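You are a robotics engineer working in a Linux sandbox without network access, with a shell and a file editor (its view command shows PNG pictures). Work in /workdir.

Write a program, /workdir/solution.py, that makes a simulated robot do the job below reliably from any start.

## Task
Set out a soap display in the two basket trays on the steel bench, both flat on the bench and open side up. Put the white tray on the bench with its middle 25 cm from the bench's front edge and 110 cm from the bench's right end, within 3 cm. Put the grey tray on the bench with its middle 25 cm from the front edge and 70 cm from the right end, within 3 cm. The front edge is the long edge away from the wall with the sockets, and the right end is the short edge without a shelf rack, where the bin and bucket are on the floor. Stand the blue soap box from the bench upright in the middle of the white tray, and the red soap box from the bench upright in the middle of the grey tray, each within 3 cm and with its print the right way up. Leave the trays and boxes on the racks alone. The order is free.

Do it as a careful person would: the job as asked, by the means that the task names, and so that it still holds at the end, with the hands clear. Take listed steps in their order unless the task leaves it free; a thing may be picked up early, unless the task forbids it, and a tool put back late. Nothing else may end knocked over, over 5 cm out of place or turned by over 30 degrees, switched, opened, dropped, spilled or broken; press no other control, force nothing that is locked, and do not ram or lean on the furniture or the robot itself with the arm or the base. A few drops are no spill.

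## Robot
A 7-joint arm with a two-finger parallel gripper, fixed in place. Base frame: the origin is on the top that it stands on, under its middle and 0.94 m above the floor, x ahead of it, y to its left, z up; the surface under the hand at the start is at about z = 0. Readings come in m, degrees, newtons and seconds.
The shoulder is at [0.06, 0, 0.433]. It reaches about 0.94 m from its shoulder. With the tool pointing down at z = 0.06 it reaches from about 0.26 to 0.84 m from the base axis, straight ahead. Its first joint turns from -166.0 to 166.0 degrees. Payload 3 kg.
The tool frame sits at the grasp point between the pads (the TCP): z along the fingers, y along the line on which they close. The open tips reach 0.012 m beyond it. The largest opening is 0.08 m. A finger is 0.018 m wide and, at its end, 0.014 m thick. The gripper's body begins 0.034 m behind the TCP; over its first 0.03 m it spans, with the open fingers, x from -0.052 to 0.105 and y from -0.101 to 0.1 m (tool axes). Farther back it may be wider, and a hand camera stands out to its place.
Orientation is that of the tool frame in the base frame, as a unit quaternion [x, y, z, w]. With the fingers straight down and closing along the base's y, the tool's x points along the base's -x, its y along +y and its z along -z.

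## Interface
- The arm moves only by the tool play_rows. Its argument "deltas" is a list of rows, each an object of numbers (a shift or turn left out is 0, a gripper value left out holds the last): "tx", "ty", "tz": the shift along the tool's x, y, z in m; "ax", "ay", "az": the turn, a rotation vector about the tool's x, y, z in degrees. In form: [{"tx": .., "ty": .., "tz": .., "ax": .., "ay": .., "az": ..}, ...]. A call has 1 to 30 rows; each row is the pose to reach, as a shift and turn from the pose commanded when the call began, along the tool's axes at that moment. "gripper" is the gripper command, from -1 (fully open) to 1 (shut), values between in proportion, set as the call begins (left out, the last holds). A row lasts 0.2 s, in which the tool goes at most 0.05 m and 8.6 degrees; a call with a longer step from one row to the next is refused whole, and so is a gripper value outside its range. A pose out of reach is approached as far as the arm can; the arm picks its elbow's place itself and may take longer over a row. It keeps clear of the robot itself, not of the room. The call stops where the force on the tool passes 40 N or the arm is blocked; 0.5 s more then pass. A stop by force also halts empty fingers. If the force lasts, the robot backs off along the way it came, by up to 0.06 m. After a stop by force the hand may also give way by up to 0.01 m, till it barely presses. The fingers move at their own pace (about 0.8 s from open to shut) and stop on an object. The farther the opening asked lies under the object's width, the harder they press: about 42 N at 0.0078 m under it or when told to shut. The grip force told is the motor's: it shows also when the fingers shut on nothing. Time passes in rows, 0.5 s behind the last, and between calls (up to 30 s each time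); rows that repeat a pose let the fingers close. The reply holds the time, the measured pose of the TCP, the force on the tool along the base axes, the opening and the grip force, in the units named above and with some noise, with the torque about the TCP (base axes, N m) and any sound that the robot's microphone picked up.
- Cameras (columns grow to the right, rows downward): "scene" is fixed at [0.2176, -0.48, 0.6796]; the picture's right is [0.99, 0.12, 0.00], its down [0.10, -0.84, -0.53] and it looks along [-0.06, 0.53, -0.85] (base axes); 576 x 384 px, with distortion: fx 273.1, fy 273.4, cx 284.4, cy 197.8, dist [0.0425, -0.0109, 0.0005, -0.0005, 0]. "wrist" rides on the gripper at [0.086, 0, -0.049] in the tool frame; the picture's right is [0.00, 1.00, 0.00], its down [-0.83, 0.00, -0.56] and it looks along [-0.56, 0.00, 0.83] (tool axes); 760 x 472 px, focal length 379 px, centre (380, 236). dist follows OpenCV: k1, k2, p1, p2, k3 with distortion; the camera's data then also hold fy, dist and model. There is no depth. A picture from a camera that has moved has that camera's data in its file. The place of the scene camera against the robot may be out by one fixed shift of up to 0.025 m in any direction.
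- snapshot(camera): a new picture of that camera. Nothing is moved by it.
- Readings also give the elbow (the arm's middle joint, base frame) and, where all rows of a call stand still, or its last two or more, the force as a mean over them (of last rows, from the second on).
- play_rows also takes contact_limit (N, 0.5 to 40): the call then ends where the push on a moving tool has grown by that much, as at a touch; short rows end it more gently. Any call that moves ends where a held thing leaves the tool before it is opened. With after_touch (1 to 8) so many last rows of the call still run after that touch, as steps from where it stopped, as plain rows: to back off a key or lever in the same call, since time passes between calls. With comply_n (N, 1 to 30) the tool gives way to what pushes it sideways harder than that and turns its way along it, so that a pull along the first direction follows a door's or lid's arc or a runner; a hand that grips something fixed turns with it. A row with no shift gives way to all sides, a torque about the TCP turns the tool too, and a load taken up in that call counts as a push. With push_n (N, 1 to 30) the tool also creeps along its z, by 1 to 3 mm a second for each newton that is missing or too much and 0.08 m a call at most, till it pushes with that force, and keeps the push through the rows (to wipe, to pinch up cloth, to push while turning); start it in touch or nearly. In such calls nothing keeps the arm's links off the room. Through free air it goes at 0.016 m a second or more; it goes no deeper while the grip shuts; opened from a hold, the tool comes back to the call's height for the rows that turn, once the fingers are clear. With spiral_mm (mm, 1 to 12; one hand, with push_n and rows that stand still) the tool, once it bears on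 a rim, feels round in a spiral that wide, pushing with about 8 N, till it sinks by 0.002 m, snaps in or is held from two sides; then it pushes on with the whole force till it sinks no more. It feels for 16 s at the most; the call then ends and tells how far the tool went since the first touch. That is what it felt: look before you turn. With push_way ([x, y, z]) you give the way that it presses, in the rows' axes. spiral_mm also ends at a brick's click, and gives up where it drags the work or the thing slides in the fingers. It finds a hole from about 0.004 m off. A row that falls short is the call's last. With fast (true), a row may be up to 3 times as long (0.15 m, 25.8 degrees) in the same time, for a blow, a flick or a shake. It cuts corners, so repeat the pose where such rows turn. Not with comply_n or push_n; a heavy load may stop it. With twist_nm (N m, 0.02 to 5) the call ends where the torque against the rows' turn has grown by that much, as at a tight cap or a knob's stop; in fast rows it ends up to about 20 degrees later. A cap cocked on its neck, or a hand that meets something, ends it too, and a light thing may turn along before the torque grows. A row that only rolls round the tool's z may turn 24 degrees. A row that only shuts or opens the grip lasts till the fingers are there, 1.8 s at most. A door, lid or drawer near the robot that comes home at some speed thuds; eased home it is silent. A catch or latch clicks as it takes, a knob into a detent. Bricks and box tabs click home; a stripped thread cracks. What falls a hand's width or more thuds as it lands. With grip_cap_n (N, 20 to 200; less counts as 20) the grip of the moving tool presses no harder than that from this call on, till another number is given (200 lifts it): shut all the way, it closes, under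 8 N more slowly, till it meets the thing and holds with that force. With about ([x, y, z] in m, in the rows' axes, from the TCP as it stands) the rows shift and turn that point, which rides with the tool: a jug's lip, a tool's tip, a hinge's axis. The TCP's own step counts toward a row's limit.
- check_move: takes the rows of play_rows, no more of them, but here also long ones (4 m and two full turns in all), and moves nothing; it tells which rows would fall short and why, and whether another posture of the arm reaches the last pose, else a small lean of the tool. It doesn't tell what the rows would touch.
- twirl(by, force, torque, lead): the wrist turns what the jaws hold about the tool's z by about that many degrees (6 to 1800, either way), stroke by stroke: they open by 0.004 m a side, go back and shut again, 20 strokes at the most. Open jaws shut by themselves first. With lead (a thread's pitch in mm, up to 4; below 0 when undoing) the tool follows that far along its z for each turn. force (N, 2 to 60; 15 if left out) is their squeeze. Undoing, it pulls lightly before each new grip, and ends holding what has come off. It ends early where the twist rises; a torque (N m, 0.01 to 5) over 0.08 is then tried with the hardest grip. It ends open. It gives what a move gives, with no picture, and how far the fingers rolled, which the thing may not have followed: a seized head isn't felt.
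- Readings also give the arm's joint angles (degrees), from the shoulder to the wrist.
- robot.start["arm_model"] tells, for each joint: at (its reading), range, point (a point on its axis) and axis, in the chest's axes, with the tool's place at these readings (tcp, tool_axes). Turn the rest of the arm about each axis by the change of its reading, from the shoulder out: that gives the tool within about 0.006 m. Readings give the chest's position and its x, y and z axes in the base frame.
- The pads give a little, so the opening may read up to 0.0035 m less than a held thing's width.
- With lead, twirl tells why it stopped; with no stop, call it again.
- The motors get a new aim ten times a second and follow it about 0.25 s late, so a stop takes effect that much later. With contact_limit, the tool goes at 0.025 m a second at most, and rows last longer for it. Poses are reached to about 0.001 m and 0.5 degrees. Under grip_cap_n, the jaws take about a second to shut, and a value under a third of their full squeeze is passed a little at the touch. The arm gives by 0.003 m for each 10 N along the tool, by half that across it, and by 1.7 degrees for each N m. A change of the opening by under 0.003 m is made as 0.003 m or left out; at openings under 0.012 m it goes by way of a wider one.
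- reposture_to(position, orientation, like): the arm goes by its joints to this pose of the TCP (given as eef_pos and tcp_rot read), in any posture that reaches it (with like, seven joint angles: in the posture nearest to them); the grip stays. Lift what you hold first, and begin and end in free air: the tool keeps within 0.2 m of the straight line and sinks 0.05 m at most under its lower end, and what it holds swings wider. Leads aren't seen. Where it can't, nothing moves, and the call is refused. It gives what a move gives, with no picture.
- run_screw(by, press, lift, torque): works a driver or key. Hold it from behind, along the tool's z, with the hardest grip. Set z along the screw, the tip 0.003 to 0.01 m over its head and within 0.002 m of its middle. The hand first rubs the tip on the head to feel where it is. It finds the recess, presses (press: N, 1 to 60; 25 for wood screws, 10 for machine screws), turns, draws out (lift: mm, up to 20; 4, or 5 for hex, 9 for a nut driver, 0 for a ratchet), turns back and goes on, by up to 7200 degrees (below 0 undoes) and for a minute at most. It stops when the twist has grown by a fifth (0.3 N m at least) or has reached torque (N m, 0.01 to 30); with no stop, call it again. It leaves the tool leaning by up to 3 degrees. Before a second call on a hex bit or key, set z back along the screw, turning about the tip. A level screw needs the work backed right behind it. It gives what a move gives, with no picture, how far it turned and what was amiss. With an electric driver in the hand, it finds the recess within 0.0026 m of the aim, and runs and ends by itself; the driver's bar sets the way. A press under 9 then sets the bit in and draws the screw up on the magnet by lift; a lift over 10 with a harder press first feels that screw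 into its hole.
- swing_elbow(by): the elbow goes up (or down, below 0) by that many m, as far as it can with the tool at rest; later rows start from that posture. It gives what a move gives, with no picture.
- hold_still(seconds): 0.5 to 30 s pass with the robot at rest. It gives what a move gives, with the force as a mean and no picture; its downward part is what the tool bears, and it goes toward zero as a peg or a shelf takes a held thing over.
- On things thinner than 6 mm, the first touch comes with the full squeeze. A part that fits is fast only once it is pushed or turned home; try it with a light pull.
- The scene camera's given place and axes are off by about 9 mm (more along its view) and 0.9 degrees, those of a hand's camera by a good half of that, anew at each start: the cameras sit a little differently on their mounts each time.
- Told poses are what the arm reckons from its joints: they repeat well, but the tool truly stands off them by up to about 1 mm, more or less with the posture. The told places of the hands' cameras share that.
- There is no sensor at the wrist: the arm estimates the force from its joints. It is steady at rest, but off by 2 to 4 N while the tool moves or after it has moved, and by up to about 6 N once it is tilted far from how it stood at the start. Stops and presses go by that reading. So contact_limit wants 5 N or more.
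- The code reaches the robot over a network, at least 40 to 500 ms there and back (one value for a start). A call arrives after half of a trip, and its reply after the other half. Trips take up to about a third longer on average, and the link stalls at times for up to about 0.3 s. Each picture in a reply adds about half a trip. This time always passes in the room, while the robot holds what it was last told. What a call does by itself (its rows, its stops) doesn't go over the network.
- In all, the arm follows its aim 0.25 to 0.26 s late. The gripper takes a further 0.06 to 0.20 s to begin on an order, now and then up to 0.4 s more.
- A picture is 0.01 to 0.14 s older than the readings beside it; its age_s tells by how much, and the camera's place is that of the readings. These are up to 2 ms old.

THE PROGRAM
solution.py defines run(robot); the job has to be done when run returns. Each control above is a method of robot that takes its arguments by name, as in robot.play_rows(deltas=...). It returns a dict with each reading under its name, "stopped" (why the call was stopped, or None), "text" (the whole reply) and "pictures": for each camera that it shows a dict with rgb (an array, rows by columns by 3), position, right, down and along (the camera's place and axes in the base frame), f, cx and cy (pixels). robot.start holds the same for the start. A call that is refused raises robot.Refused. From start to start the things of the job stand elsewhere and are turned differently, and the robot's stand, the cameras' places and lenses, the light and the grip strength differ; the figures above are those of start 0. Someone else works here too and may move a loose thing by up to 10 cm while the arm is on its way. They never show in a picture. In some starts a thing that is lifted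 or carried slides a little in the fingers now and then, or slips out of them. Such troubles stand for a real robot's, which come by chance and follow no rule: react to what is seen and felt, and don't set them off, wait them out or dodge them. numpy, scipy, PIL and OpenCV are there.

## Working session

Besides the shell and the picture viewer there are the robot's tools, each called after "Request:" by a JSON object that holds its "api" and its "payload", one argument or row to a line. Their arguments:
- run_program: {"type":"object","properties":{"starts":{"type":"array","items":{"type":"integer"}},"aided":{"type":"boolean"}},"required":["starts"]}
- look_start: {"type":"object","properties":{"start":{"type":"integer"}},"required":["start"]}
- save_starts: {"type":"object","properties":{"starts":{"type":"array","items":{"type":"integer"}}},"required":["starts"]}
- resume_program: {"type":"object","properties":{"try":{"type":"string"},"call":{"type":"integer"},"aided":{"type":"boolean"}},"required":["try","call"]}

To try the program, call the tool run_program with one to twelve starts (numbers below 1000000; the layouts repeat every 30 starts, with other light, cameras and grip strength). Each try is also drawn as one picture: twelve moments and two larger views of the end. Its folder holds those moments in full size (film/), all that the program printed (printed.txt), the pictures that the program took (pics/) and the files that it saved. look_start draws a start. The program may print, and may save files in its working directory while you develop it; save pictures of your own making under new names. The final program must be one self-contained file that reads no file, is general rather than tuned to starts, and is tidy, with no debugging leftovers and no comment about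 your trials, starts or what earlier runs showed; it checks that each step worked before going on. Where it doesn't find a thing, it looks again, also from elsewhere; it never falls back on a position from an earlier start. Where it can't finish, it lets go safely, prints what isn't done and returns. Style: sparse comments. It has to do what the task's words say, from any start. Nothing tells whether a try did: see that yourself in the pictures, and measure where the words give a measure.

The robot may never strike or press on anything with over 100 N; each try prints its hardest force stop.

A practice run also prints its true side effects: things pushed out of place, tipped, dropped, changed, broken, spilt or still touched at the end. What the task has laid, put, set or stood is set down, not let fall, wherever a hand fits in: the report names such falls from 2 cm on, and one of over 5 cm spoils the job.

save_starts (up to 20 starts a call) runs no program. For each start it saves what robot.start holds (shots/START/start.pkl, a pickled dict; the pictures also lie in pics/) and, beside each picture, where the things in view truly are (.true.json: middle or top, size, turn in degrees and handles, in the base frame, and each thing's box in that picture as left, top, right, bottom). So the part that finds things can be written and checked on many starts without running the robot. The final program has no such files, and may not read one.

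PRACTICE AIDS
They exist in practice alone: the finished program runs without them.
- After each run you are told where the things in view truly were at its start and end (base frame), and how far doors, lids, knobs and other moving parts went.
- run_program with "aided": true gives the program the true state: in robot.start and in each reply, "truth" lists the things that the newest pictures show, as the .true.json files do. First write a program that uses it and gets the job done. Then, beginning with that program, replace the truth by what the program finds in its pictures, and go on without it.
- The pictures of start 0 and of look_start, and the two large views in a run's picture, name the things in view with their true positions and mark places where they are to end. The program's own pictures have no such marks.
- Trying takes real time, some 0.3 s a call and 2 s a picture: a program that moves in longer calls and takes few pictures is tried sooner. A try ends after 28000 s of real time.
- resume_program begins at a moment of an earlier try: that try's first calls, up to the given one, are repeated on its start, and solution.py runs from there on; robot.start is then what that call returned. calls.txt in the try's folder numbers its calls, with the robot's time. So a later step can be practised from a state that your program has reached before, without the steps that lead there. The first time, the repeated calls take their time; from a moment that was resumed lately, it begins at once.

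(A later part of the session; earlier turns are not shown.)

View /workdir/view/a.png

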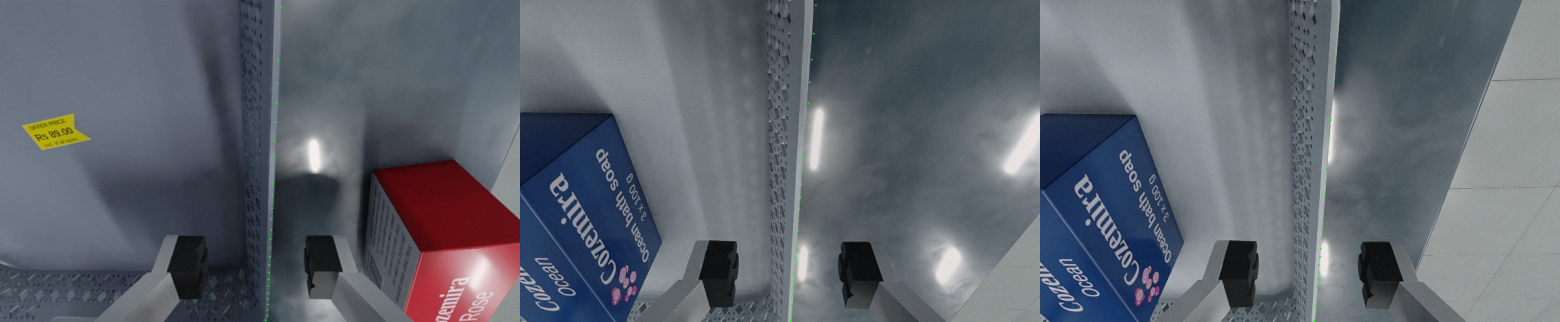

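```bash
cd /workdir; ls; cat dev/build.sh; wc -l parts/*; cat parts/a_head.py parts/b_vision.py
```

```text
dev
parts
pics
runs
shots
solution.py
start0
view
#!/bin/bash
cd /workdir
if [ "$1" = final ]; then cat parts/[a-y]_*.py > solution.py; else cat parts/*.py > solution.py; fi
python3 -c "import ast;ast.parse(open('solution.py').read())"; wc -l solution.py
  228 parts/a_head.py
  314 parts/b_vision.py
   75 parts/c_bench.py
  145 parts/d_arm.py
  321 parts/e_plan.py
  233 parts/f_job.py
   97 parts/z_debug.py
 1413 total
"""Soap display: stand each soap box in its tray, then slide the trays to their places on the bench."""
import itertools
from dataclasses import dataclass, replace
from functools import partial

import cv2
import numpy as np
from scipy.optimize import least_squares
from scipy.spatial.transform import Rotation

# The job: tray middles as (from the right end, from the front edge), and the tray that each box goes in.
PLACES = {"white": (1.10, 0.25), "grey": (0.70, 0.25)}
TRAY_OF = {"blue": "white", "red": "grey"}

BOX_HALF = np.array([0.065, 0.030, 0.0375])
PRINTED = 0.033  # the contrast from which a face counts as lettered
TRAY_HALF = np.array([0.177, 0.147])
TRAY_CORNER = 0.048
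RIM_Z, HANDLE_Z, TRAY_FLOOR_Z = 0.063, 0.077, 0.003
FLOOR_Z = -0.94
BACK_ROW_Y, BACK_ROW_Z = 0.58, 0.22  # the strip along the wall is taken by other things

SHOULDER = np.array([0.06, 0.0, 0.433])
UPPER_ARM, FOREARM, FOREARM_KINK, WRIST_OFFSET, HAND_LENGTH = 0.3266, 0.3928, 0.212, 0.088, 0.207
UP = np.array([0.0, 0.0, 1.0])
TOOL_DOWN = np.diag([-1.0, 1.0, -1.0])
STAND_MIDDLE, STAND_HALF, STAND_TOP = np.array([-0.025, 0.0]), np.array([0.175, 0.132]), 0.1

ANY_WAY = np.eye(6)
ON_THE_FLAT = ANY_WAY[[0, 1, 5]]


class Trouble(Exception):
    """The job cannot go on."""


# ---------------------------------------------------------------- geometry

def turn(axis, degrees):
    c, s = np.cos(np.radians(degrees)), np.sin(np.radians(degrees))
    i, j = {"x": (1, 2), "y": (2, 0), "z": (0, 1)}[axis]
    R = np.eye(3)
    R[i, i], R[i, j], R[j, i], R[j, j] = c, -s, s, c
    return R


def wrap(degrees, period=360.0):
    return (degrees + period / 2) % period - period / 2


def heading(v):
    return float(np.degrees(np.arctan2(v[1], v[0])))


def unit(v):
    return v / (np.linalg.norm(v, axis=-1, keepdims=True) + 1e-12)


def dot(a, b):
    return np.sum(a * b, axis=-1, keepdims=True)


def at_height(p, z):
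    return np.array([p[0], p[1], z])


def flat_distance(a, b):
    return float(np.hypot(a[0] - b[0], a[1] - b[1]))


def angle_between(Ra, Rb):
    return float(np.degrees(Rotation.from_matrix(Ra.T @ Rb).magnitude()))


def blend(Ra, Rb, t):
    return Ra @ Rotation.from_rotvec(Rotation.from_matrix(Ra.T @ Rb).as_rotvec() * t).as_matrix()


def rounded_distance(xy, half, radius):
    """Signed distance from a rounded rectangle round the origin."""
    q = np.abs(xy) - half + radius
    return np.linalg.norm(np.maximum(q, 0), axis=-1) + np.minimum(q.max(axis=-1), 0) - radius


def tray_rim(step=0.008):
    """Points and tangents of the rim's outer edge, with the raised handle at each end."""
    a, b = TRAY_HALF - TRAY_CORNER
    arc = np.linspace(0, np.pi / 2, 10)[1:-1]
    side = np.linspace(0, b, round(b / step))[1:]
    quarter = np.vstack([np.c_[np.full(len(side), TRAY_HALF[0]), side],
                         np.c_[a + TRAY_CORNER * np.cos(arc), b + TRAY_CORNER * np.sin(arc)],
                         np.c_[np.linspace(a, step / 2, round(a / step)), np.full(round(a / step), TRAY_HALF[1])]])
    half = np.vstack([[[TRAY_HALF[0], 0]], quarter, quarter[::-1] * [-1, 1]])
    xy = np.vstack([half, -half])
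    bulge = np.cos(np.pi / 2 * np.minimum(np.abs(xy[:, 1]) / 0.082, 1)) ** 1.2
    points = np.c_[xy[:, 0] + np.sign(xy[:, 0]) * 0.004 * bulge, xy[:, 1], RIM_Z + (HANDLE_Z - RIM_Z) * bulge]
    return points, unit(np.roll(points, -1, 0) - np.roll(points, 1, 0))


def box_edges(step=0.005):
    """Points and tangents of a box's edges, and the normals of the two faces that meet there."""
    points, tangents, normals = [], [], []
    for k, si, sj in itertools.product(range(3), (-1, 1), (-1, 1)):
        along, ni, nj = np.eye(3)[k], si * np.eye(3)[(k + 1) % 3], sj * np.eye(3)[(k + 2) % 3]
        span = BOX_HALF[k] - 0.004
        for t in np.linspace(-span, span, round(2 * span / step)):
            points.append((ni + nj) * (BOX_HALF - 0.0003) + t * along)
            tangents.append(along)
            normals.append((ni, nj))
    return np.array(points), np.array(tangents), np.array(normals)


RIM_POINTS, RIM_TANGENTS = tray_rim()
EDGE_POINTS, EDGE_TANGENTS, EDGE_NORMALS = box_edges()


@dataclass
class Body:
    p: np.ndarray
    R: np.ndarray
    quality: float = 0.0

    @property
    def yaw(self):
        return heading(self.R[:, 0])

    def world(self, points):
        return np.asarray(points) @ self.R.T + self.p

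    def local(self, points):
        return (np.asarray(points) - self.p) @ self.R

    def placed(self, xy, yaw):
        return replace(self, p=at_height(xy, self.p[2]), R=turn("z", yaw - self.yaw) @ self.R)

    def way_to(self, target, step, degrees):
        n = 2 + int(max(flat_distance(self.p, target.p) / step, angle_between(self.R, target.R) / degrees))
        return [replace(self, p=self.p + (target.p - self.p) * t, R=blend(self.R, target.R, t)) for t in np.linspace(0, 1, n)]

    def nudged(self, step):
        """Moved by a shift and a rotation vector (radians), both along the base's axes."""
        return replace(self, p=self.p + step[:3], R=Rotation.from_rotvec(step[3:]).as_matrix() @ self.R)


@dataclass
class Edge(Body):
    """A stretch of the bench's front edge, along x, with the bench on its +y side."""
    span: tuple = (-1.0, 1.0)

    def outline(self, eye):
        x = np.arange(*self.span, 0.01)
        return self.world(np.c_[x, 0 * x, 0 * x]), np.tile(self.R[:, 0], (len(x), 1))


class Bench(Edge):
    """Origin at the front right corner, x to the right, y toward the wall."""

    def outline(self, eye):
        front, along = super().outline(eye)
        y = np.arange(0.02, 0.7, 0.005)
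        return (np.vstack([front, self.world(np.c_[0 * y, y, 0 * y])]),
                np.vstack([along, np.tile(self.R[:, 1], (len(y), 1))]))

    def goal(self, colour):
        from_end, from_front = PLACES[colour]
        return Tray(self.world([-from_end, from_front, 0.0]), self.R)


class Tray(Body):
    def outline(self, eye):
        return self.world(RIM_POINTS), RIM_TANGENTS @ self.R.T

    def distance(self, points):
        return rounded_distance(self.local(points)[..., :2], TRAY_HALF, TRAY_CORNER)

    def gap(self, points):
        """How far the points keep from its slanted wall."""
        local = self.local(points)
        distance = rounded_distance(local[..., :2], TRAY_HALF, TRAY_CORNER)
        top = np.where(np.abs(local[..., 1]) < 0.075, HANDLE_Z, RIM_Z)
        inset = 0.004 + 0.33 * np.maximum(RIM_Z - local[..., 2], 0)
        return np.maximum(np.maximum(distance, -distance - inset), local[..., 2] - top)

    def hides(self, points, eye):
        at_rim = points + (eye - points) * np.maximum(RIM_Z - points[..., 2:], 0) / (eye[2] - points[..., 2:])
        return (self.distance(points) < -0.005) != (self.distance(at_rim) < -0.005)


class Box(Body):
    """x along its length, y across its front and back, z toward its printed top."""

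    def outline(self, eye):
        facing = np.einsum("nkc,nc->nk", EDGE_NORMALS, unit(self.local(eye) - EDGE_POINTS))
        seen = facing.max(axis=1) > 0.05
        return self.world(EDGE_POINTS[seen]), EDGE_TANGENTS[seen] @ self.R.T

    def gap(self, points):
        return rounded_distance(self.local(points), BOX_HALF, 0.0)

    def hides(self, points, eye):
        start, ray = self.local(eye), self.local(points) - self.local(eye)
        ends = (np.array([-1, 1])[:, None, None] * (BOX_HALF + 0.003) - start) / (ray + 1e-12)
        enter, leave = ends.min(axis=0).max(axis=1), ends.max(axis=0).min(axis=1)
        return (enter < leave) & (enter < 1)

    def resting(self, z):
        """The same box with its lowest point at that height."""
        return replace(self, p=at_height(self.p, z + np.abs(self.R[2]) @ BOX_HALF))

    def face(self, axis, side, share, step):
        """A grid of points over the middle of a face."""
        i, j = (k for k in range(3) if k != axis)
        a, b = np.meshgrid(*(np.arange(-share * BOX_HALF[k], share * BOX_HALF[k], step) + step / 2 for k in (i, j)))
        return self.p + side * BOX_HALF[axis] * self.R[:, axis] + a[..., None] * self.R[:, i] + b[..., None] * self.R[:, j]

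    @property
    def bottom(self):
        return float(self.p[2] - np.abs(self.R[2]) @ BOX_HALF)

    @property
    def upright(self):
        return self.R[2, 2] > 0.98

    @property
    def yaw(self):
        return heading(self.R[:, 0] if abs(self.R[2, 0]) < 0.7 else self.R[:, 1])


# ---------------------------------------------------------------- pictures

def sample(image, uv):
    uv = np.asarray(uv, np.float32)
    flat = uv.reshape(-1, uv.shape[-2], 2)
    out = cv2.remap(image, flat, None, cv2.INTER_LINEAR, borderMode=cv2.BORDER_CONSTANT)
    return out.reshape(uv.shape[:-1] + image.shape[2:])


def blur(image, sigma):
    return cv2.GaussianBlur(image, (0, 0), sigma)


class View:
    """A picture of the hand camera, with the camera's pose corrected by the calibration."""

    def __init__(self, picture, tcp, tool, gap):
        self.rgb = picture["rgb"]
        self.f = picture["f"]
        self.centre = np.array([picture["cx"], picture["cy"]]) - 0.5
        axes = np.column_stack([picture["right"], picture["down"], picture["along"]])
        self.told = np.array(picture["position"], float), Rotation.from_matrix(axes).as_matrix()
        self.hand = tcp, tool, gap
        self.keypoints, self.paints = None, {}
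        r, g, b = cv2.split(np.log(blur(self.rgb.astype(np.float32), 0.8) + 12))
        self.tone = cv2.merge([(r + g + b) / 3, 1.5 * blur(r - g, 0.8), 2.0 * blur(b - g, 0.8)])
        self.correct(np.zeros(6))
        self.mask_fingers(30)

    def correct(self, offset):
        p, R = self.told
        self.p, self.R = p + R @ offset[:3], R @ Rotation.from_rotvec(offset[3:]).as_matrix()

    def mask_fingers(self, margin):
        tcp, tool, gap = self.hand
        mask = np.zeros(self.rgb.shape[:2], np.uint8)
        mask[3:-3, 3:-3] = 1
        for side in (-1, 1):
            corners = [(x, side * (gap / 2 + y), z) for x in (-0.011, 0.011)
                       for y, z in ((-0.001, 0.013), (0.015, 0.013), (-0.001, -0.03), (0.027, -0.03))]
            hull = cv2.convexHull(self.project(np.array(corners) @ tool.T + tcp).astype(np.int32))
            cv2.fillConvexPoly(mask, hull, 0)
            cv2.polylines(mask, [hull], True, 0, 2 * margin)
        self.mask = mask.astype(np.float32)

    def project(self, points):
        q = (np.asarray(points) - self.p) @ self.R
        return np.where(q[..., 2:] > 0.005, q[..., :2] / np.maximum(q[..., 2:], 0.005) * self.f + self.centre, -1e4)

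    def shows(self, points):
        return sample(self.mask, self.project(points)) > 0.99

    def rays(self, uv):
        return unit(np.c_[(uv - self.centre) / self.f, np.ones(len(uv))] @ self.R.T)

    def paint(self, colour):
        """0 to 1: how red or blue each pixel is. Differences of linear light outlast white glare."""
        if not self.paints:
            light = (blur(self.rgb.astype(np.float32), 1.0) / 255) ** 2.2
            coarse = light[::4, ::4] + 1e-4
            r, g, b = cv2.split(light / np.median(coarse / coarse[..., 1:2], axis=(0, 1)).clip(0.8, 1.25) ** 0.7)
            for name, excess in (("red", r - np.maximum(g, b)), ("blue", b - np.maximum(g, r))):
                self.paints[name] = np.clip((excess / np.clip(g + 0.004, 0, 0.1) - 0.55) / 0.6, 0, 1) * (g < 0.6)
        return self.paints[colour]

    def features(self):
        if self.keypoints is None:
            grey = cv2.createCLAHE(2.0, (4, 4)).apply(cv2.cvtColor(self.rgb, cv2.COLOR_RGB2GRAY))
            sift = cv2.SIFT_create(1500, contrastThreshold=0.02, enable_precise_upscale=True)
            keys, codes = sift.detectAndCompute(grey, self.mask.astype(np.uint8))
            if len(keys) < 2:
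                self.keypoints = np.zeros((2, 2)), np.zeros((2, 128), np.float32)
            else:
                self.keypoints = np.array([k.pt for k in keys]), np.sqrt(codes / codes.sum(1, keepdims=True))
        return self.keypoints


def seen_in(view, points, others):
    return view.shows(points) & ~np.any([other.hides(points, view.p) for other in others], axis=0)


def find_edges(view, points, tangents, reach):
    """The best edge within `reach` pixels across each model point: its pixel, normal, strength and miss."""
    uv = view.project(points)
    along = unit(view.project(points + 0.001 * tangents) - uv)
    normal = along[:, ::-1] * [1, -1]
    steps = np.arange(-np.ceil(reach) - 2, np.ceil(reach) + 3)
    lines = uv[:, None] + steps[:, None] * normal[:, None]
    tone = sum(sample(view.tone, lines + t * along[:, None]) for t in (-1.5, 0, 1.5)) / 3
    slope = np.linalg.norm(tone[:, 2:] - tone[:, :-2], axis=2) / 2
    inner = slope[:, 1:-1]
    peaks = inner * ((inner >= slope[:, :-2]) & (inner >= slope[:, 2:]))
    k = np.argmax(np.sqrt(peaks) * np.exp(-0.5 * (steps[2:-2] / reach) ** 2), axis=1)
    rows = np.arange(len(uv))
    a, b, c = (slope[rows, k + d] for d in range(3))
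    miss = steps[2:-2][k] + np.clip(0.5 * (c - a) / np.maximum(2 * b - a - c, 1e-6), -0.5, 0.5)
    found = uv + miss[:, None] * normal
    before, after = (sample(view.tone, found + t * along) for t in (-2.0, 2.0))
    straight = np.linalg.norm(after - before, axis=1) / 4 < 0.35 * b
    return found, normal, np.clip(peaks[rows, k] / 0.02, 0, 1) * np.where(straight, 1.0, 0.1), miss


def match_outline(thing, view, reach, others=()):
    """Pairs the thing's visible outline (in its own frame) with edges up to `reach` metres off."""
    points, tangents = thing.outline(view.p)
    seen = seen_in(view, points, others)
    if seen.sum() < 8:
        return None
    points, tangents = points[seen], tangents[seen]
    scale = view.f / np.median(np.linalg.norm(points - view.p, axis=1))
    uv, normal, strength, miss = find_edges(view, points, tangents, max(2.0, reach * scale))
    return thing.local(points), uv, normal, strength, miss / max(1.0, 0.0007 * scale), seen.mean(), scale


def outline_error(thing, view, match):
    local, uv, normal, strength = match[:4]
    return strength * np.sum((view.project(thing.world(local)) - uv) * normal, axis=1)


def fit(thing, views, others=(), freedom=ON_THE_FLAT, reaches=(0.008, 0.005, 0.003, 0.002), in_view=0.6):
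    """Pulls the thing's outline onto the edges in the views.

    Its quality is the share of the outline that they bear out, less if no view shows `in_view` of it.
    """
    probes = freedom * np.repeat([1e-4, 1e-3], 3)
    for reach in reaches:
        matches = [(v, m) for v in views if (m := match_outline(thing, v, reach, others))]
        if not matches:
            return replace(thing, quality=0.0)
        error, *moved = (np.concatenate([outline_error(t, v, m) for v, m in matches])
                         for t in [thing] + [thing.nudged(d) for d in probes])
        J = (np.array(moved) - error).T
        spread = np.concatenate([np.full(len(m[0]), max(0.6, 0.3 * reach * m[6])) for _, m in matches])
        step = np.zeros(len(probes))
        for _ in range(5):
            weight = 1 / (spread ** 2 + (error + J @ step) ** 2)
            step = -np.linalg.solve(J.T @ (J * weight[:, None]) + 1e-4 * np.eye(len(step)), J.T @ (weight * error))
        thing = thing.nudged(step @ probes)
    matches = [m for v in views if (m := match_outline(thing, v, 0.002, others))]
    if not matches:
        return replace(thing, quality=0.0)
    support = np.concatenate([m[3] * (np.abs(m[4]) < 1.5) for m in matches])
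    return replace(thing, quality=float(support.mean() * min(1.0, max(m[5] for m in matches) / in_view)))


# ---------------------------------------------------------------- hand camera calibration

def epipolar(a, b, uv_a, uv_b):
    """How far (pixels) matched rays miss each other, and the height at which they meet."""
    ra, rb, base = a.rays(uv_a), b.rays(uv_b), b.p - a.p
    na, nb = np.cross(base, ra), np.cross(base, rb)
    error = a.f * np.sum(na * rb, axis=1) / np.sqrt(np.sum(na ** 2 + nb ** 2, axis=1) + 1e-12)
    cosine = np.sum(ra * rb, axis=1)
    depth = (ra @ base - cosine * (rb @ base)) / (1 - cosine ** 2 + 1e-9)
    return error, a.p[2] + ra[:, 2] * depth


def calibrate(views, things=(), offset=np.zeros(6)):
    """The camera's offset on its mount, from features seen in several views and from outlines of known size."""
    pairs = []
    for a, b in itertools.combinations(views, 2):
        (uv_a, code_a), (uv_b, code_b) = a.features(), b.features()
        good = np.array([(m.queryIdx, m.trainIdx) for m, n in cv2.BFMatcher().knnMatch(code_a, code_b, k=2)
                         if m.distance < 0.75 * n.distance], int).reshape(-1, 2)
        uv_a, uv_b = uv_a[good[:, 0]], uv_b[good[:, 1]]
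        error, height = epipolar(a, b, uv_a, uv_b)
        keep = (np.abs(error) < 14) & (height > -0.06) & (height < 0.25)
        if keep.sum() >= 5:
            pairs.append((a, b, uv_a[keep], uv_b[keep]))
    units = np.r_[[0.004] * 3, [0.008] * 3, [0.004, 0.004, 0.02] * len(things)]
    x = np.r_[offset, np.zeros(3 * len(things))] / units

    def apply(x):
        for view in views:
            view.correct((x * units)[:6])
        return [t.nudged(d @ ON_THE_FLAT) for t, d in zip(things, (x * units)[6:].reshape(-1, 3))]

    def errors(x):
        moved = apply(x)
        return np.concatenate([0.5 * x] + [epipolar(*pair)[0] for pair in pairs]
                              + [0.5 * outline_error(moved[i], v, m) for i, v, m in matches])

    for spread, reach in ((3.0, 0.006), (1.0, 0.004), (0.5, 0.002)):
        matches = [(i, v, m) for i, t in enumerate(apply(x)) for v in views if (m := match_outline(t, v, reach))]
        x = least_squares(errors, x, loss="cauchy", f_scale=spread, max_nfev=15).x
    apply(x)
    return (x * units)[:6]


# ---------------------------------------------------------------- trays and boxes

def plane_grid(frame, xs, ys, z):
    x, y = np.meshgrid(xs, ys)
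    return frame.world(np.dstack([x, y, np.full_like(x, z)]))


def direction_field(views, grid):
    """Edge directions on a level plane as (cos 2a, sin 2a), scaled by clearness and averaged over the views."""
    field, count = np.zeros(grid.shape[:2] + (2,), np.float32), np.zeros(grid.shape[:2], np.float32)
    for view in views:
        uv = view.project(grid)
        seen = cv2.erode((sample(view.mask, uv) > 0.99).astype(np.float32), np.ones((5, 5)))
        tone = blur(sample(view.tone, uv), 0.7)
        gx, gy = cv2.Sobel(tone, -1, 1, 0, scale=1 / 8), cv2.Sobel(tone, -1, 0, 1, scale=1 / 8)
        xx, yy, xy = (gx * gx).sum(2), (gy * gy).sum(2), (gx * gy).sum(2)
        field += np.dstack([xx - yy, 2 * xy]) * (seen / (xx + yy + 0.025 ** 2))[..., None]
        count += seen
    return blur(field / np.maximum(count, 1)[..., None], 0.8)


def scan(field, outline, tangents, cell, yaws, bonus, count):
    """The best few (column, row, yaw) for a flat outline in a direction field."""
    radius = int(np.linalg.norm(outline[:, :2], axis=1).max() / cell) + 2
    scores = []
    for yaw in yaws:
        points, along = outline @ turn("z", yaw).T, tangents @ turn("z", yaw).T
        col, row = (np.round(points[:, :2] / cell).astype(int) + radius).T
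        double = 2 * np.arctan2(along[:, 1], along[:, 0])
        score = bonus.copy()
        for channel, weights in enumerate((-np.cos(double), -np.sin(double))):
            kernel = np.zeros((2 * radius + 1,) * 2, np.float32)
            np.add.at(kernel, (row, col), weights / len(outline))
            score += cv2.filter2D(field[..., channel], -1, kernel, borderType=cv2.BORDER_CONSTANT)
        scores.append(score)
    best, which = np.max(scores, axis=0), np.argmax(scores, axis=0)
    rows, cols = np.nonzero((best >= cv2.dilate(best, np.ones((7, 7)))) & (best > 0.08))
    order = np.argsort(-best[rows, cols])[:count]
    return [(cols[i], rows[i], yaws[which[rows[i], cols[i]]]) for i in order]


def find_trays(views, frame, half):
    """Trays whose middles lie within `half` of the frame's origin, the clearest first."""
    cell = 0.003
    xs, ys = (np.arange(-h - 0.22, h + 0.22, cell) for h in half)
    grid = plane_grid(frame, xs, ys, RIM_Z)
    inside = (np.abs(ys)[:, None] <= half[1]) & (np.abs(xs) <= half[0])
    peaks = scan(direction_field(views, grid), RIM_POINTS, RIM_TANGENTS, cell, np.arange(0, 180, 2.5),
                 np.where(inside, 0, -1).astype(np.float32), 6)
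    fits = [fit(Tray(at_height(grid[row, col], 0.0), turn("z", frame.yaw + yaw)), views) for col, row, yaw in peaks]
    trays = []
    for tray in sorted(fits, key=lambda t: -t.quality):
        if tray.quality > 0.5 and all(flat_distance(tray.p, t.p) > 0.24 for t in trays):
            trays.append(tray)
    return trays


def whiteness(tray, views):
    """High for the white tray; the grey one is darker and bluer."""
    floor = plane_grid(tray, np.linspace(-0.12, 0.12, 13), np.linspace(-0.1, 0.1, 11), TRAY_FLOOR_Z).reshape(-1, 3)
    return float(np.median(np.concatenate([sample(v.tone, v.project(floor))[v.shows(floor)] for v in views]) @ [1, 0, -1]))


def paint_map(views, colour, grid):
    seen = sum(v.shows(grid).astype(np.float32) for v in views)
    return sum(sample(v.paint(colour) * v.mask, v.project(grid)) for v in views) / np.maximum(seen, 1)


def painted_spots(views, colour, frame, half):
    """Where things of that colour stand within `half` of the frame's origin, the plainest first."""
    grid = plane_grid(frame, *(np.arange(-h, h, 0.005) for h in half), 0.05)
    paint = blur(paint_map(views, colour, grid), 5)
    peaks = (paint >= cv2.dilate(paint, np.ones((21, 21)))) & (paint > 0.02)
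    return grid[peaks][np.argsort(-paint[peaks])[:3]]


def painted_share(box, views, colour, trays):
    """How much of what is seen of the box has its colour, leaving out its white back."""
    sums = np.zeros((3, 2, 2))
    for view, axis, side in itertools.product(views, range(3), range(2)):
        points = box.face(axis, 2 * side - 1, 0.95, 0.005)
        facing = (2 * side - 1) * box.R[:, axis] @ unit(view.p - points.mean(axis=(0, 1)))
        if facing > 0.1:
            weight = (facing - 0.1) * seen_in(view, points, trays)
            sums[axis, side] += np.sum(weight * sample(view.paint(colour), view.project(points))), np.sum(weight)
    sums[1, np.argmin(sums[1] @ [1, -0.4])] = 0
    painted, seen = sums.sum(axis=(0, 1))
    return float(painted / (seen + 5))


def fit_box(box, views, colour, trays):
    box = fit(box, views, trays, in_view=0.5)
    share = painted_share(box, views, colour, trays)
    return replace(box, quality=box.quality * min(share / 0.35, 0.75 + 0.25 * share))


def find_box(views, colour, spots, trays):
    """The box of that colour, resting on any face near one of the spots. Its top and bottom may be swapped."""
    cell = 0.002
    span = np.arange(-0.16, 0.16, cell)
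    near = np.hypot(*np.meshgrid(span, span)) < 0.075
    fits = []
    for spot, stance in itertools.product(spots, (np.eye(3), turn("x", 90), turn("y", 90))):
        box = Box(spot, stance).resting(TRAY_FLOOR_Z / 2)
        grid = plane_grid(Body(at_height(spot, 0), np.eye(3)), span, span, 2 * box.p[2] - box.bottom)
        lid = (EDGE_NORMALS @ stance[2]).max(axis=1) > 0.5
        bonus = np.where(near, 0.3 * blur(paint_map(views, colour, grid), 0.018 / cell), -1).astype(np.float32)
        peaks = scan(direction_field(views, grid), EDGE_POINTS[lid] @ stance.T, EDGE_TANGENTS[lid] @ stance.T,
                     cell, np.arange(0, 180, 4.0), bonus, 4)
        fits += [fit_box(box.placed(grid[row, col], box.yaw + yaw), views, colour, trays) for col, row, yaw in peaks]
    return max(fits, key=lambda b: b.quality, default=None)


def print_on(box, side, views, trays):
    """How strong the lettering is on the box's +z or -z face; 0 if no view shows that face well."""
    points = box.face(2, side, 0.65, 0.001)
    strengths = []
    for view in views:
        seen = seen_in(view, points, trays)
        if seen.mean() > 0.6 and side * box.R[:, 2] @ unit(view.p - points.mean(axis=(0, 1))) > 0.4:
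            light = sample(view.tone, view.project(points))[..., 0]
            strengths.append(np.percentile(np.abs(blur(light, 0.7) - blur(light, 3.0))[seen], 70))
    return float(max(strengths, default=0.0))
```

```bash
cd /workdir; cat parts/c_bench.py parts/d_arm.py
```

```text
# ---------------------------------------------------------------- the bench

def floor_beyond(edge, views):
    """How well the views agree on what lies just beyond the edge, if it is taken to be the floor."""
    grid = plane_grid(edge, np.arange(edge.span[0] - 0.8, edge.span[1] + 0.8, 0.008),
                      np.arange(-1.4, 0.0, 0.008), FLOOR_Z)
    total, squares, count = np.zeros((3,) + grid.shape[:2])
    for view in views:
        crossing = edge.local(view.p + (grid - view.p) * view.p[2] / (view.p[2] - FLOOR_Z))
        seen = view.shows(grid) & (crossing[..., 1] < -0.01) & (crossing[..., 1] > -0.5)
        seen = cv2.erode(seen.astype(np.uint8), np.ones((11, 11)))
        light = sample(view.tone, view.project(grid))[..., 0]
        detail = np.clip(blur(light, 1.2) - blur(light, 2.5), -0.01, 0.01) * seen
        total, squares, count = total + detail, squares + detail ** 2, count + seen
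    return float(np.sum(total ** 2 - squares) / (np.sum((count - 1) * squares) + 0.002))


def find_front(views):
    """The longest straight edge at bench height that has the floor, and not the wall, beyond it."""
    cell = 0.007
    grid = plane_grid(Body(np.zeros(3), np.eye(3)), np.arange(-0.6, 1.4, cell), np.arange(-1.3, 1.3, cell), 0.0)
    field = direction_field(views, grid)
    strength = np.linalg.norm(field, axis=2)
    clear = strength > 0.2
    points, strength = grid[clear], strength[clear]
    normal = np.degrees(np.arctan2(field[clear, 1], field[clear, 0])) / 2
    lines = []
    for angle in np.arange(0, 360, 0.5):
        along = np.abs(wrap(normal - angle, 180)) < 8
        offset = points[along] @ turn("z", angle)[:, 0]
        votes, bins = np.histogram(offset, np.arange(0.0, 1.0, cell), weights=strength[along])
        votes = np.convolve(votes, [0.5, 1, 0.5], "same")
        lines.append((votes.max(), angle, bins[votes.argmax()] + cell / 2))
    edges = []
    for votes, angle, offset in sorted(lines, reverse=True):
        if len(edges) < 4 and all(abs(wrap(angle - e.yaw + 90)) > 15 for _, e in edges):
            edge = Edge(turn("z", angle)[:, 0] * offset, turn("z", angle + 90))
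            local = edge.local(points)
            on_it = (np.abs(local[:, 1]) < 1.5 * cell) & (np.abs(wrap(normal - angle, 180)) < 8)
            if on_it.sum() > 50:
                edge = replace(edge, span=tuple(np.percentile(local[on_it, 0], (1, 99))))
                edges.append((votes * np.clip(floor_beyond(edge, views), 0.03, 0.5), edge))
    if not edges:
        return None
    edge = fit(max(edges, key=lambda e: e[0])[1], views, reaches=(0.015, 0.008, 0.005, 0.003))
    return edge if edge.quality > 0.35 and np.ptp(edge.span) > 0.6 else None


def find_right_end(front, views):
    """The bench's frame, from where its bluish top gives way to wall and floor on the right; None if not in view."""
    cell = 0.005
    xs, ys = np.arange(-1.0, 2.0, cell), np.arange(-0.1, 0.65, cell)
    grid = plane_grid(front, xs, ys, 0.0)
    count = sum(v.shows(grid).astype(np.float32) for v in views)
    tone = sum(sample(v.tone, v.project(grid)) * v.shows(grid)[..., None] for v in views)
    blueness = (tone[..., 2] / 2.0 - tone[..., 1] / 1.5) / np.maximum(count, 1)
    known = (count > 0) & (np.linalg.norm(grid, axis=2) > 0.25)
    known_front = known & (xs > front.span[0]) & (xs < front.span[1])
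    inner, outer = known_front & (ys > 0.02)[:, None], known_front & (ys < -0.03)[:, None]
    if not inner.any() or not outer.any():
        return None
    top, floor = np.percentile(blueness[inner], 65), np.median(blueness[outer])
    known &= (ys > 0.02)[:, None]
    share = (blueness - floor) / max(top - floor, 0.03)
    is_top = np.clip((share - 0.55) * 5, -1, 1) * (known & (blueness < top + 0.25))
    end = np.argmax(np.cumsum(is_top.sum(axis=0)))
    if xs[end] < 0 or -is_top[:, end + 4:end + 24].sum() * cell ** 2 < 0.012:
        return None
    across = (np.maximum(direction_field(views, grid)[..., 0], 0) * known).sum(axis=0)
    end += np.argmax(across[end - 8:end + 9]) - 8
    bench = Bench(front.world([xs[end], 0, 0]), front.R, span=(front.span[0] - xs[end], -0.02))
    above = [v for v in views if bench.local(v.p)[1] > 0.02]
    return fit(bench, above or views) if across[end] * cell > 0.12 else None


# ---------------------------------------------------------------- the arm

def tool_axes(facing, tilt=0.0):
    """Fingers down, the camera looking toward `facing`; tilt swings the fingertips that way."""
    return turn("z", facing) @ turn("y", -tilt) @ TOOL_DOWN


def azimuth(p):
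    return heading(p - SHOULDER)


def around_shoulder(angle, radius, z):
    return at_height(SHOULDER + radius * turn("z", angle)[:, 0], z)


def wrist_state(p, R):
    """With the elbow up: the shoulder's distance from the wrist, and the wrist's bend, sideways lean and roll."""
    z = R[..., 2]
    flange = p - HAND_LENGTH * z - SHOULDER
    out = level_out = unit(np.cross(z, np.cross(UP, flange)))
    level_left = np.cross(level_out, z)
    for _ in range(2):
        wrist = flange - WRIST_OFFSET * out
        stretch = np.sqrt(dot(wrist, wrist))
        cosine = (stretch ** 2 + FOREARM ** 2 - UPPER_ARM ** 2) / (2 * FOREARM * stretch)
        droop = np.arccos(np.minimum(cosine, 1)) + FOREARM_KINK - np.arcsin(wrist[..., 2:] / stretch)
        forearm = np.cos(droop) * unit(wrist * [1, 1, 0]) - np.sin(droop) * UP
        bend, lean = dot(forearm, level_out), dot(forearm, level_left)
        out = unit(np.maximum(bend, 0.3) * level_out + lean * level_left)
    roll = wrap(np.degrees(np.arctan2(-dot(R[..., 1], out), -dot(R[..., 0], out))) - 40) + 40
    return stretch[..., 0], np.degrees(np.arcsin(bend[..., 0])), np.degrees(np.arcsin(lean[..., 0])), roll[..., 0]


def in_reach(p, R, slack=0.0):
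    stretch, bend, lean, roll = wrist_state(p, R)
    off_axis = np.linalg.norm((p - HAND_LENGTH * R[..., 2] - SHOULDER)[..., :2], axis=-1)
    return ((R[..., 2, 2] < -0.57) & (off_axis > 0.2 + slack) & (stretch > 0.225 + slack) & (stretch < 0.708 - slack)
            & (roll > -108) & (roll < 190) & (bend > np.where(np.abs(lean) < 10, -26, 10)))


def untilted(R):
    return Rotation.align_vectors(-UP, R[:, 2])[0].as_matrix() @ R


def free_air(p):
    """A point high over p, at an easy distance from the shoulder."""
    return around_shoulder(azimuth(p), np.clip(flat_distance(p, SHOULDER), 0.35, 0.68), max(p[2], 0.3))


def straight(start, end, step):
    (pa, Ra), (pb, Rb) = start, end
    n = int(max(np.linalg.norm(pb - pa) / step, angle_between(Ra, Rb) / min(7.5, 250 * step))) + 1
    return [(pa + (pb - pa) * t, blend(Ra, Rb, t)) for t in np.arange(1, n + 1) / n]


def through(poses, step):
    return [pose for a, b in zip(poses, poses[1:]) for pose in straight(a, b, step)]


def gripper_value(opening):
    return float(np.clip(1 - opening / 0.04, -1, 1))


class Arm:
    def __init__(self, robot):
        self.robot = robot
        self.reading = robot.start
        self.camera_offset = None

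    @property
    def pose(self):
        return np.array(self.reading["eef_pos"]), Rotation.from_quat(self.reading["tcp_rot"]).as_matrix()

    @property
    def gap(self):
        return self.reading["finger_gap"]

    def is_at(self, p, R):
        return np.linalg.norm(self.pose[0] - p) < 0.008 and angle_between(self.pose[1], R) < 3

    def follow(self, poses, **options):
        """Runs through the poses and settles on the last. False if the call was stopped."""
        poses = poses + poses[-1:]
        while poses:
            p0, R0 = self.pose
            poses = straight(self.pose, poses[0], 0.048) + poses[1:]
            rows = [np.r_[R0.T @ (p - p0), Rotation.from_matrix(R0.T @ R).as_rotvec(degrees=True)] for p, R in poses[:30]]
            deltas = [dict(zip(("tx", "ty", "tz", "ax", "ay", "az"), map(float, row))) for row in rows]
            self.reading = self.robot.play_rows(deltas=deltas, **options)
            if self.reading["stopped"]:
                return False
            if len(poses) > 30 and np.linalg.norm(self.pose[0] - poses[29][0]) > 0.03:
                return False
            poses = poses[30:]
        return True

    def line(self, p, R=None, step=0.04, **options):
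        return self.follow(straight(self.pose, (p, self.pose[1] if R is None else R), step), **options)

    def withdraw(self):
        p, R = self.pose
        return p[2] > 0.29 or self.follow(through([(p, R), (p + 0.04 * UP, R), (free_air(p), untilted(R))], 0.04))

    def hop(self, p, R):
        """Through free air by the joints, into the posture with the elbow up."""
        like = [azimuth(p), 0.0, 0.0, 110.0, 0.0, 70.0, -float(wrist_state(p, R)[3])]
        try:
            self.reading = self.robot.reposture_to(position=p.tolist(), like=like,
                                                   orientation=Rotation.from_matrix(R).as_quat().tolist())
        except self.robot.Refused:
            self.line(p, R)

    def travel(self, p, R, **options):
        """Up, round the shoulder and down to a pose. True once there."""
        if not self.withdraw():
            return False
        start, over = azimuth(self.pose[0]), free_air(p)
        for angle in np.linspace(start, azimuth(p), int(abs(azimuth(p) - start) / 75) + 2)[1:-1]:
            self.hop(around_shoulder(angle, 0.45, 0.5), tool_axes(angle))
        if p[2] == over[2]:
            self.hop(over, R)
        else:
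            self.hop(over, untilted(R))
            if np.linalg.norm(self.pose[0] - over) < 0.05:
                self.follow(through([self.pose, (p + 0.04 * UP, R), (p, R)], 0.035), **options)
        return self.is_at(p, R)

    def grip(self, opening):
        self.reading = self.robot.play_rows(deltas=[{}] * 5, gripper=gripper_value(opening))

    def look(self):
        self.reading = self.robot.play_rows(deltas=[{}])
        view = View(self.robot.snapshot(camera="wrist")["pictures"]["wrist"], *self.pose, self.gap)
        if self.camera_offset is not None:
            view.correct(self.camera_offset)
            view.mask_fingers(8)
        return view

    def look_from(self, angle, radius, z, roll, tilt):
        if self.gap < 0.075 and self.withdraw():
            self.grip(0.08)
        self.travel(around_shoulder(angle, radius, z), tool_axes(angle + roll, tilt))
        return self.look()
```

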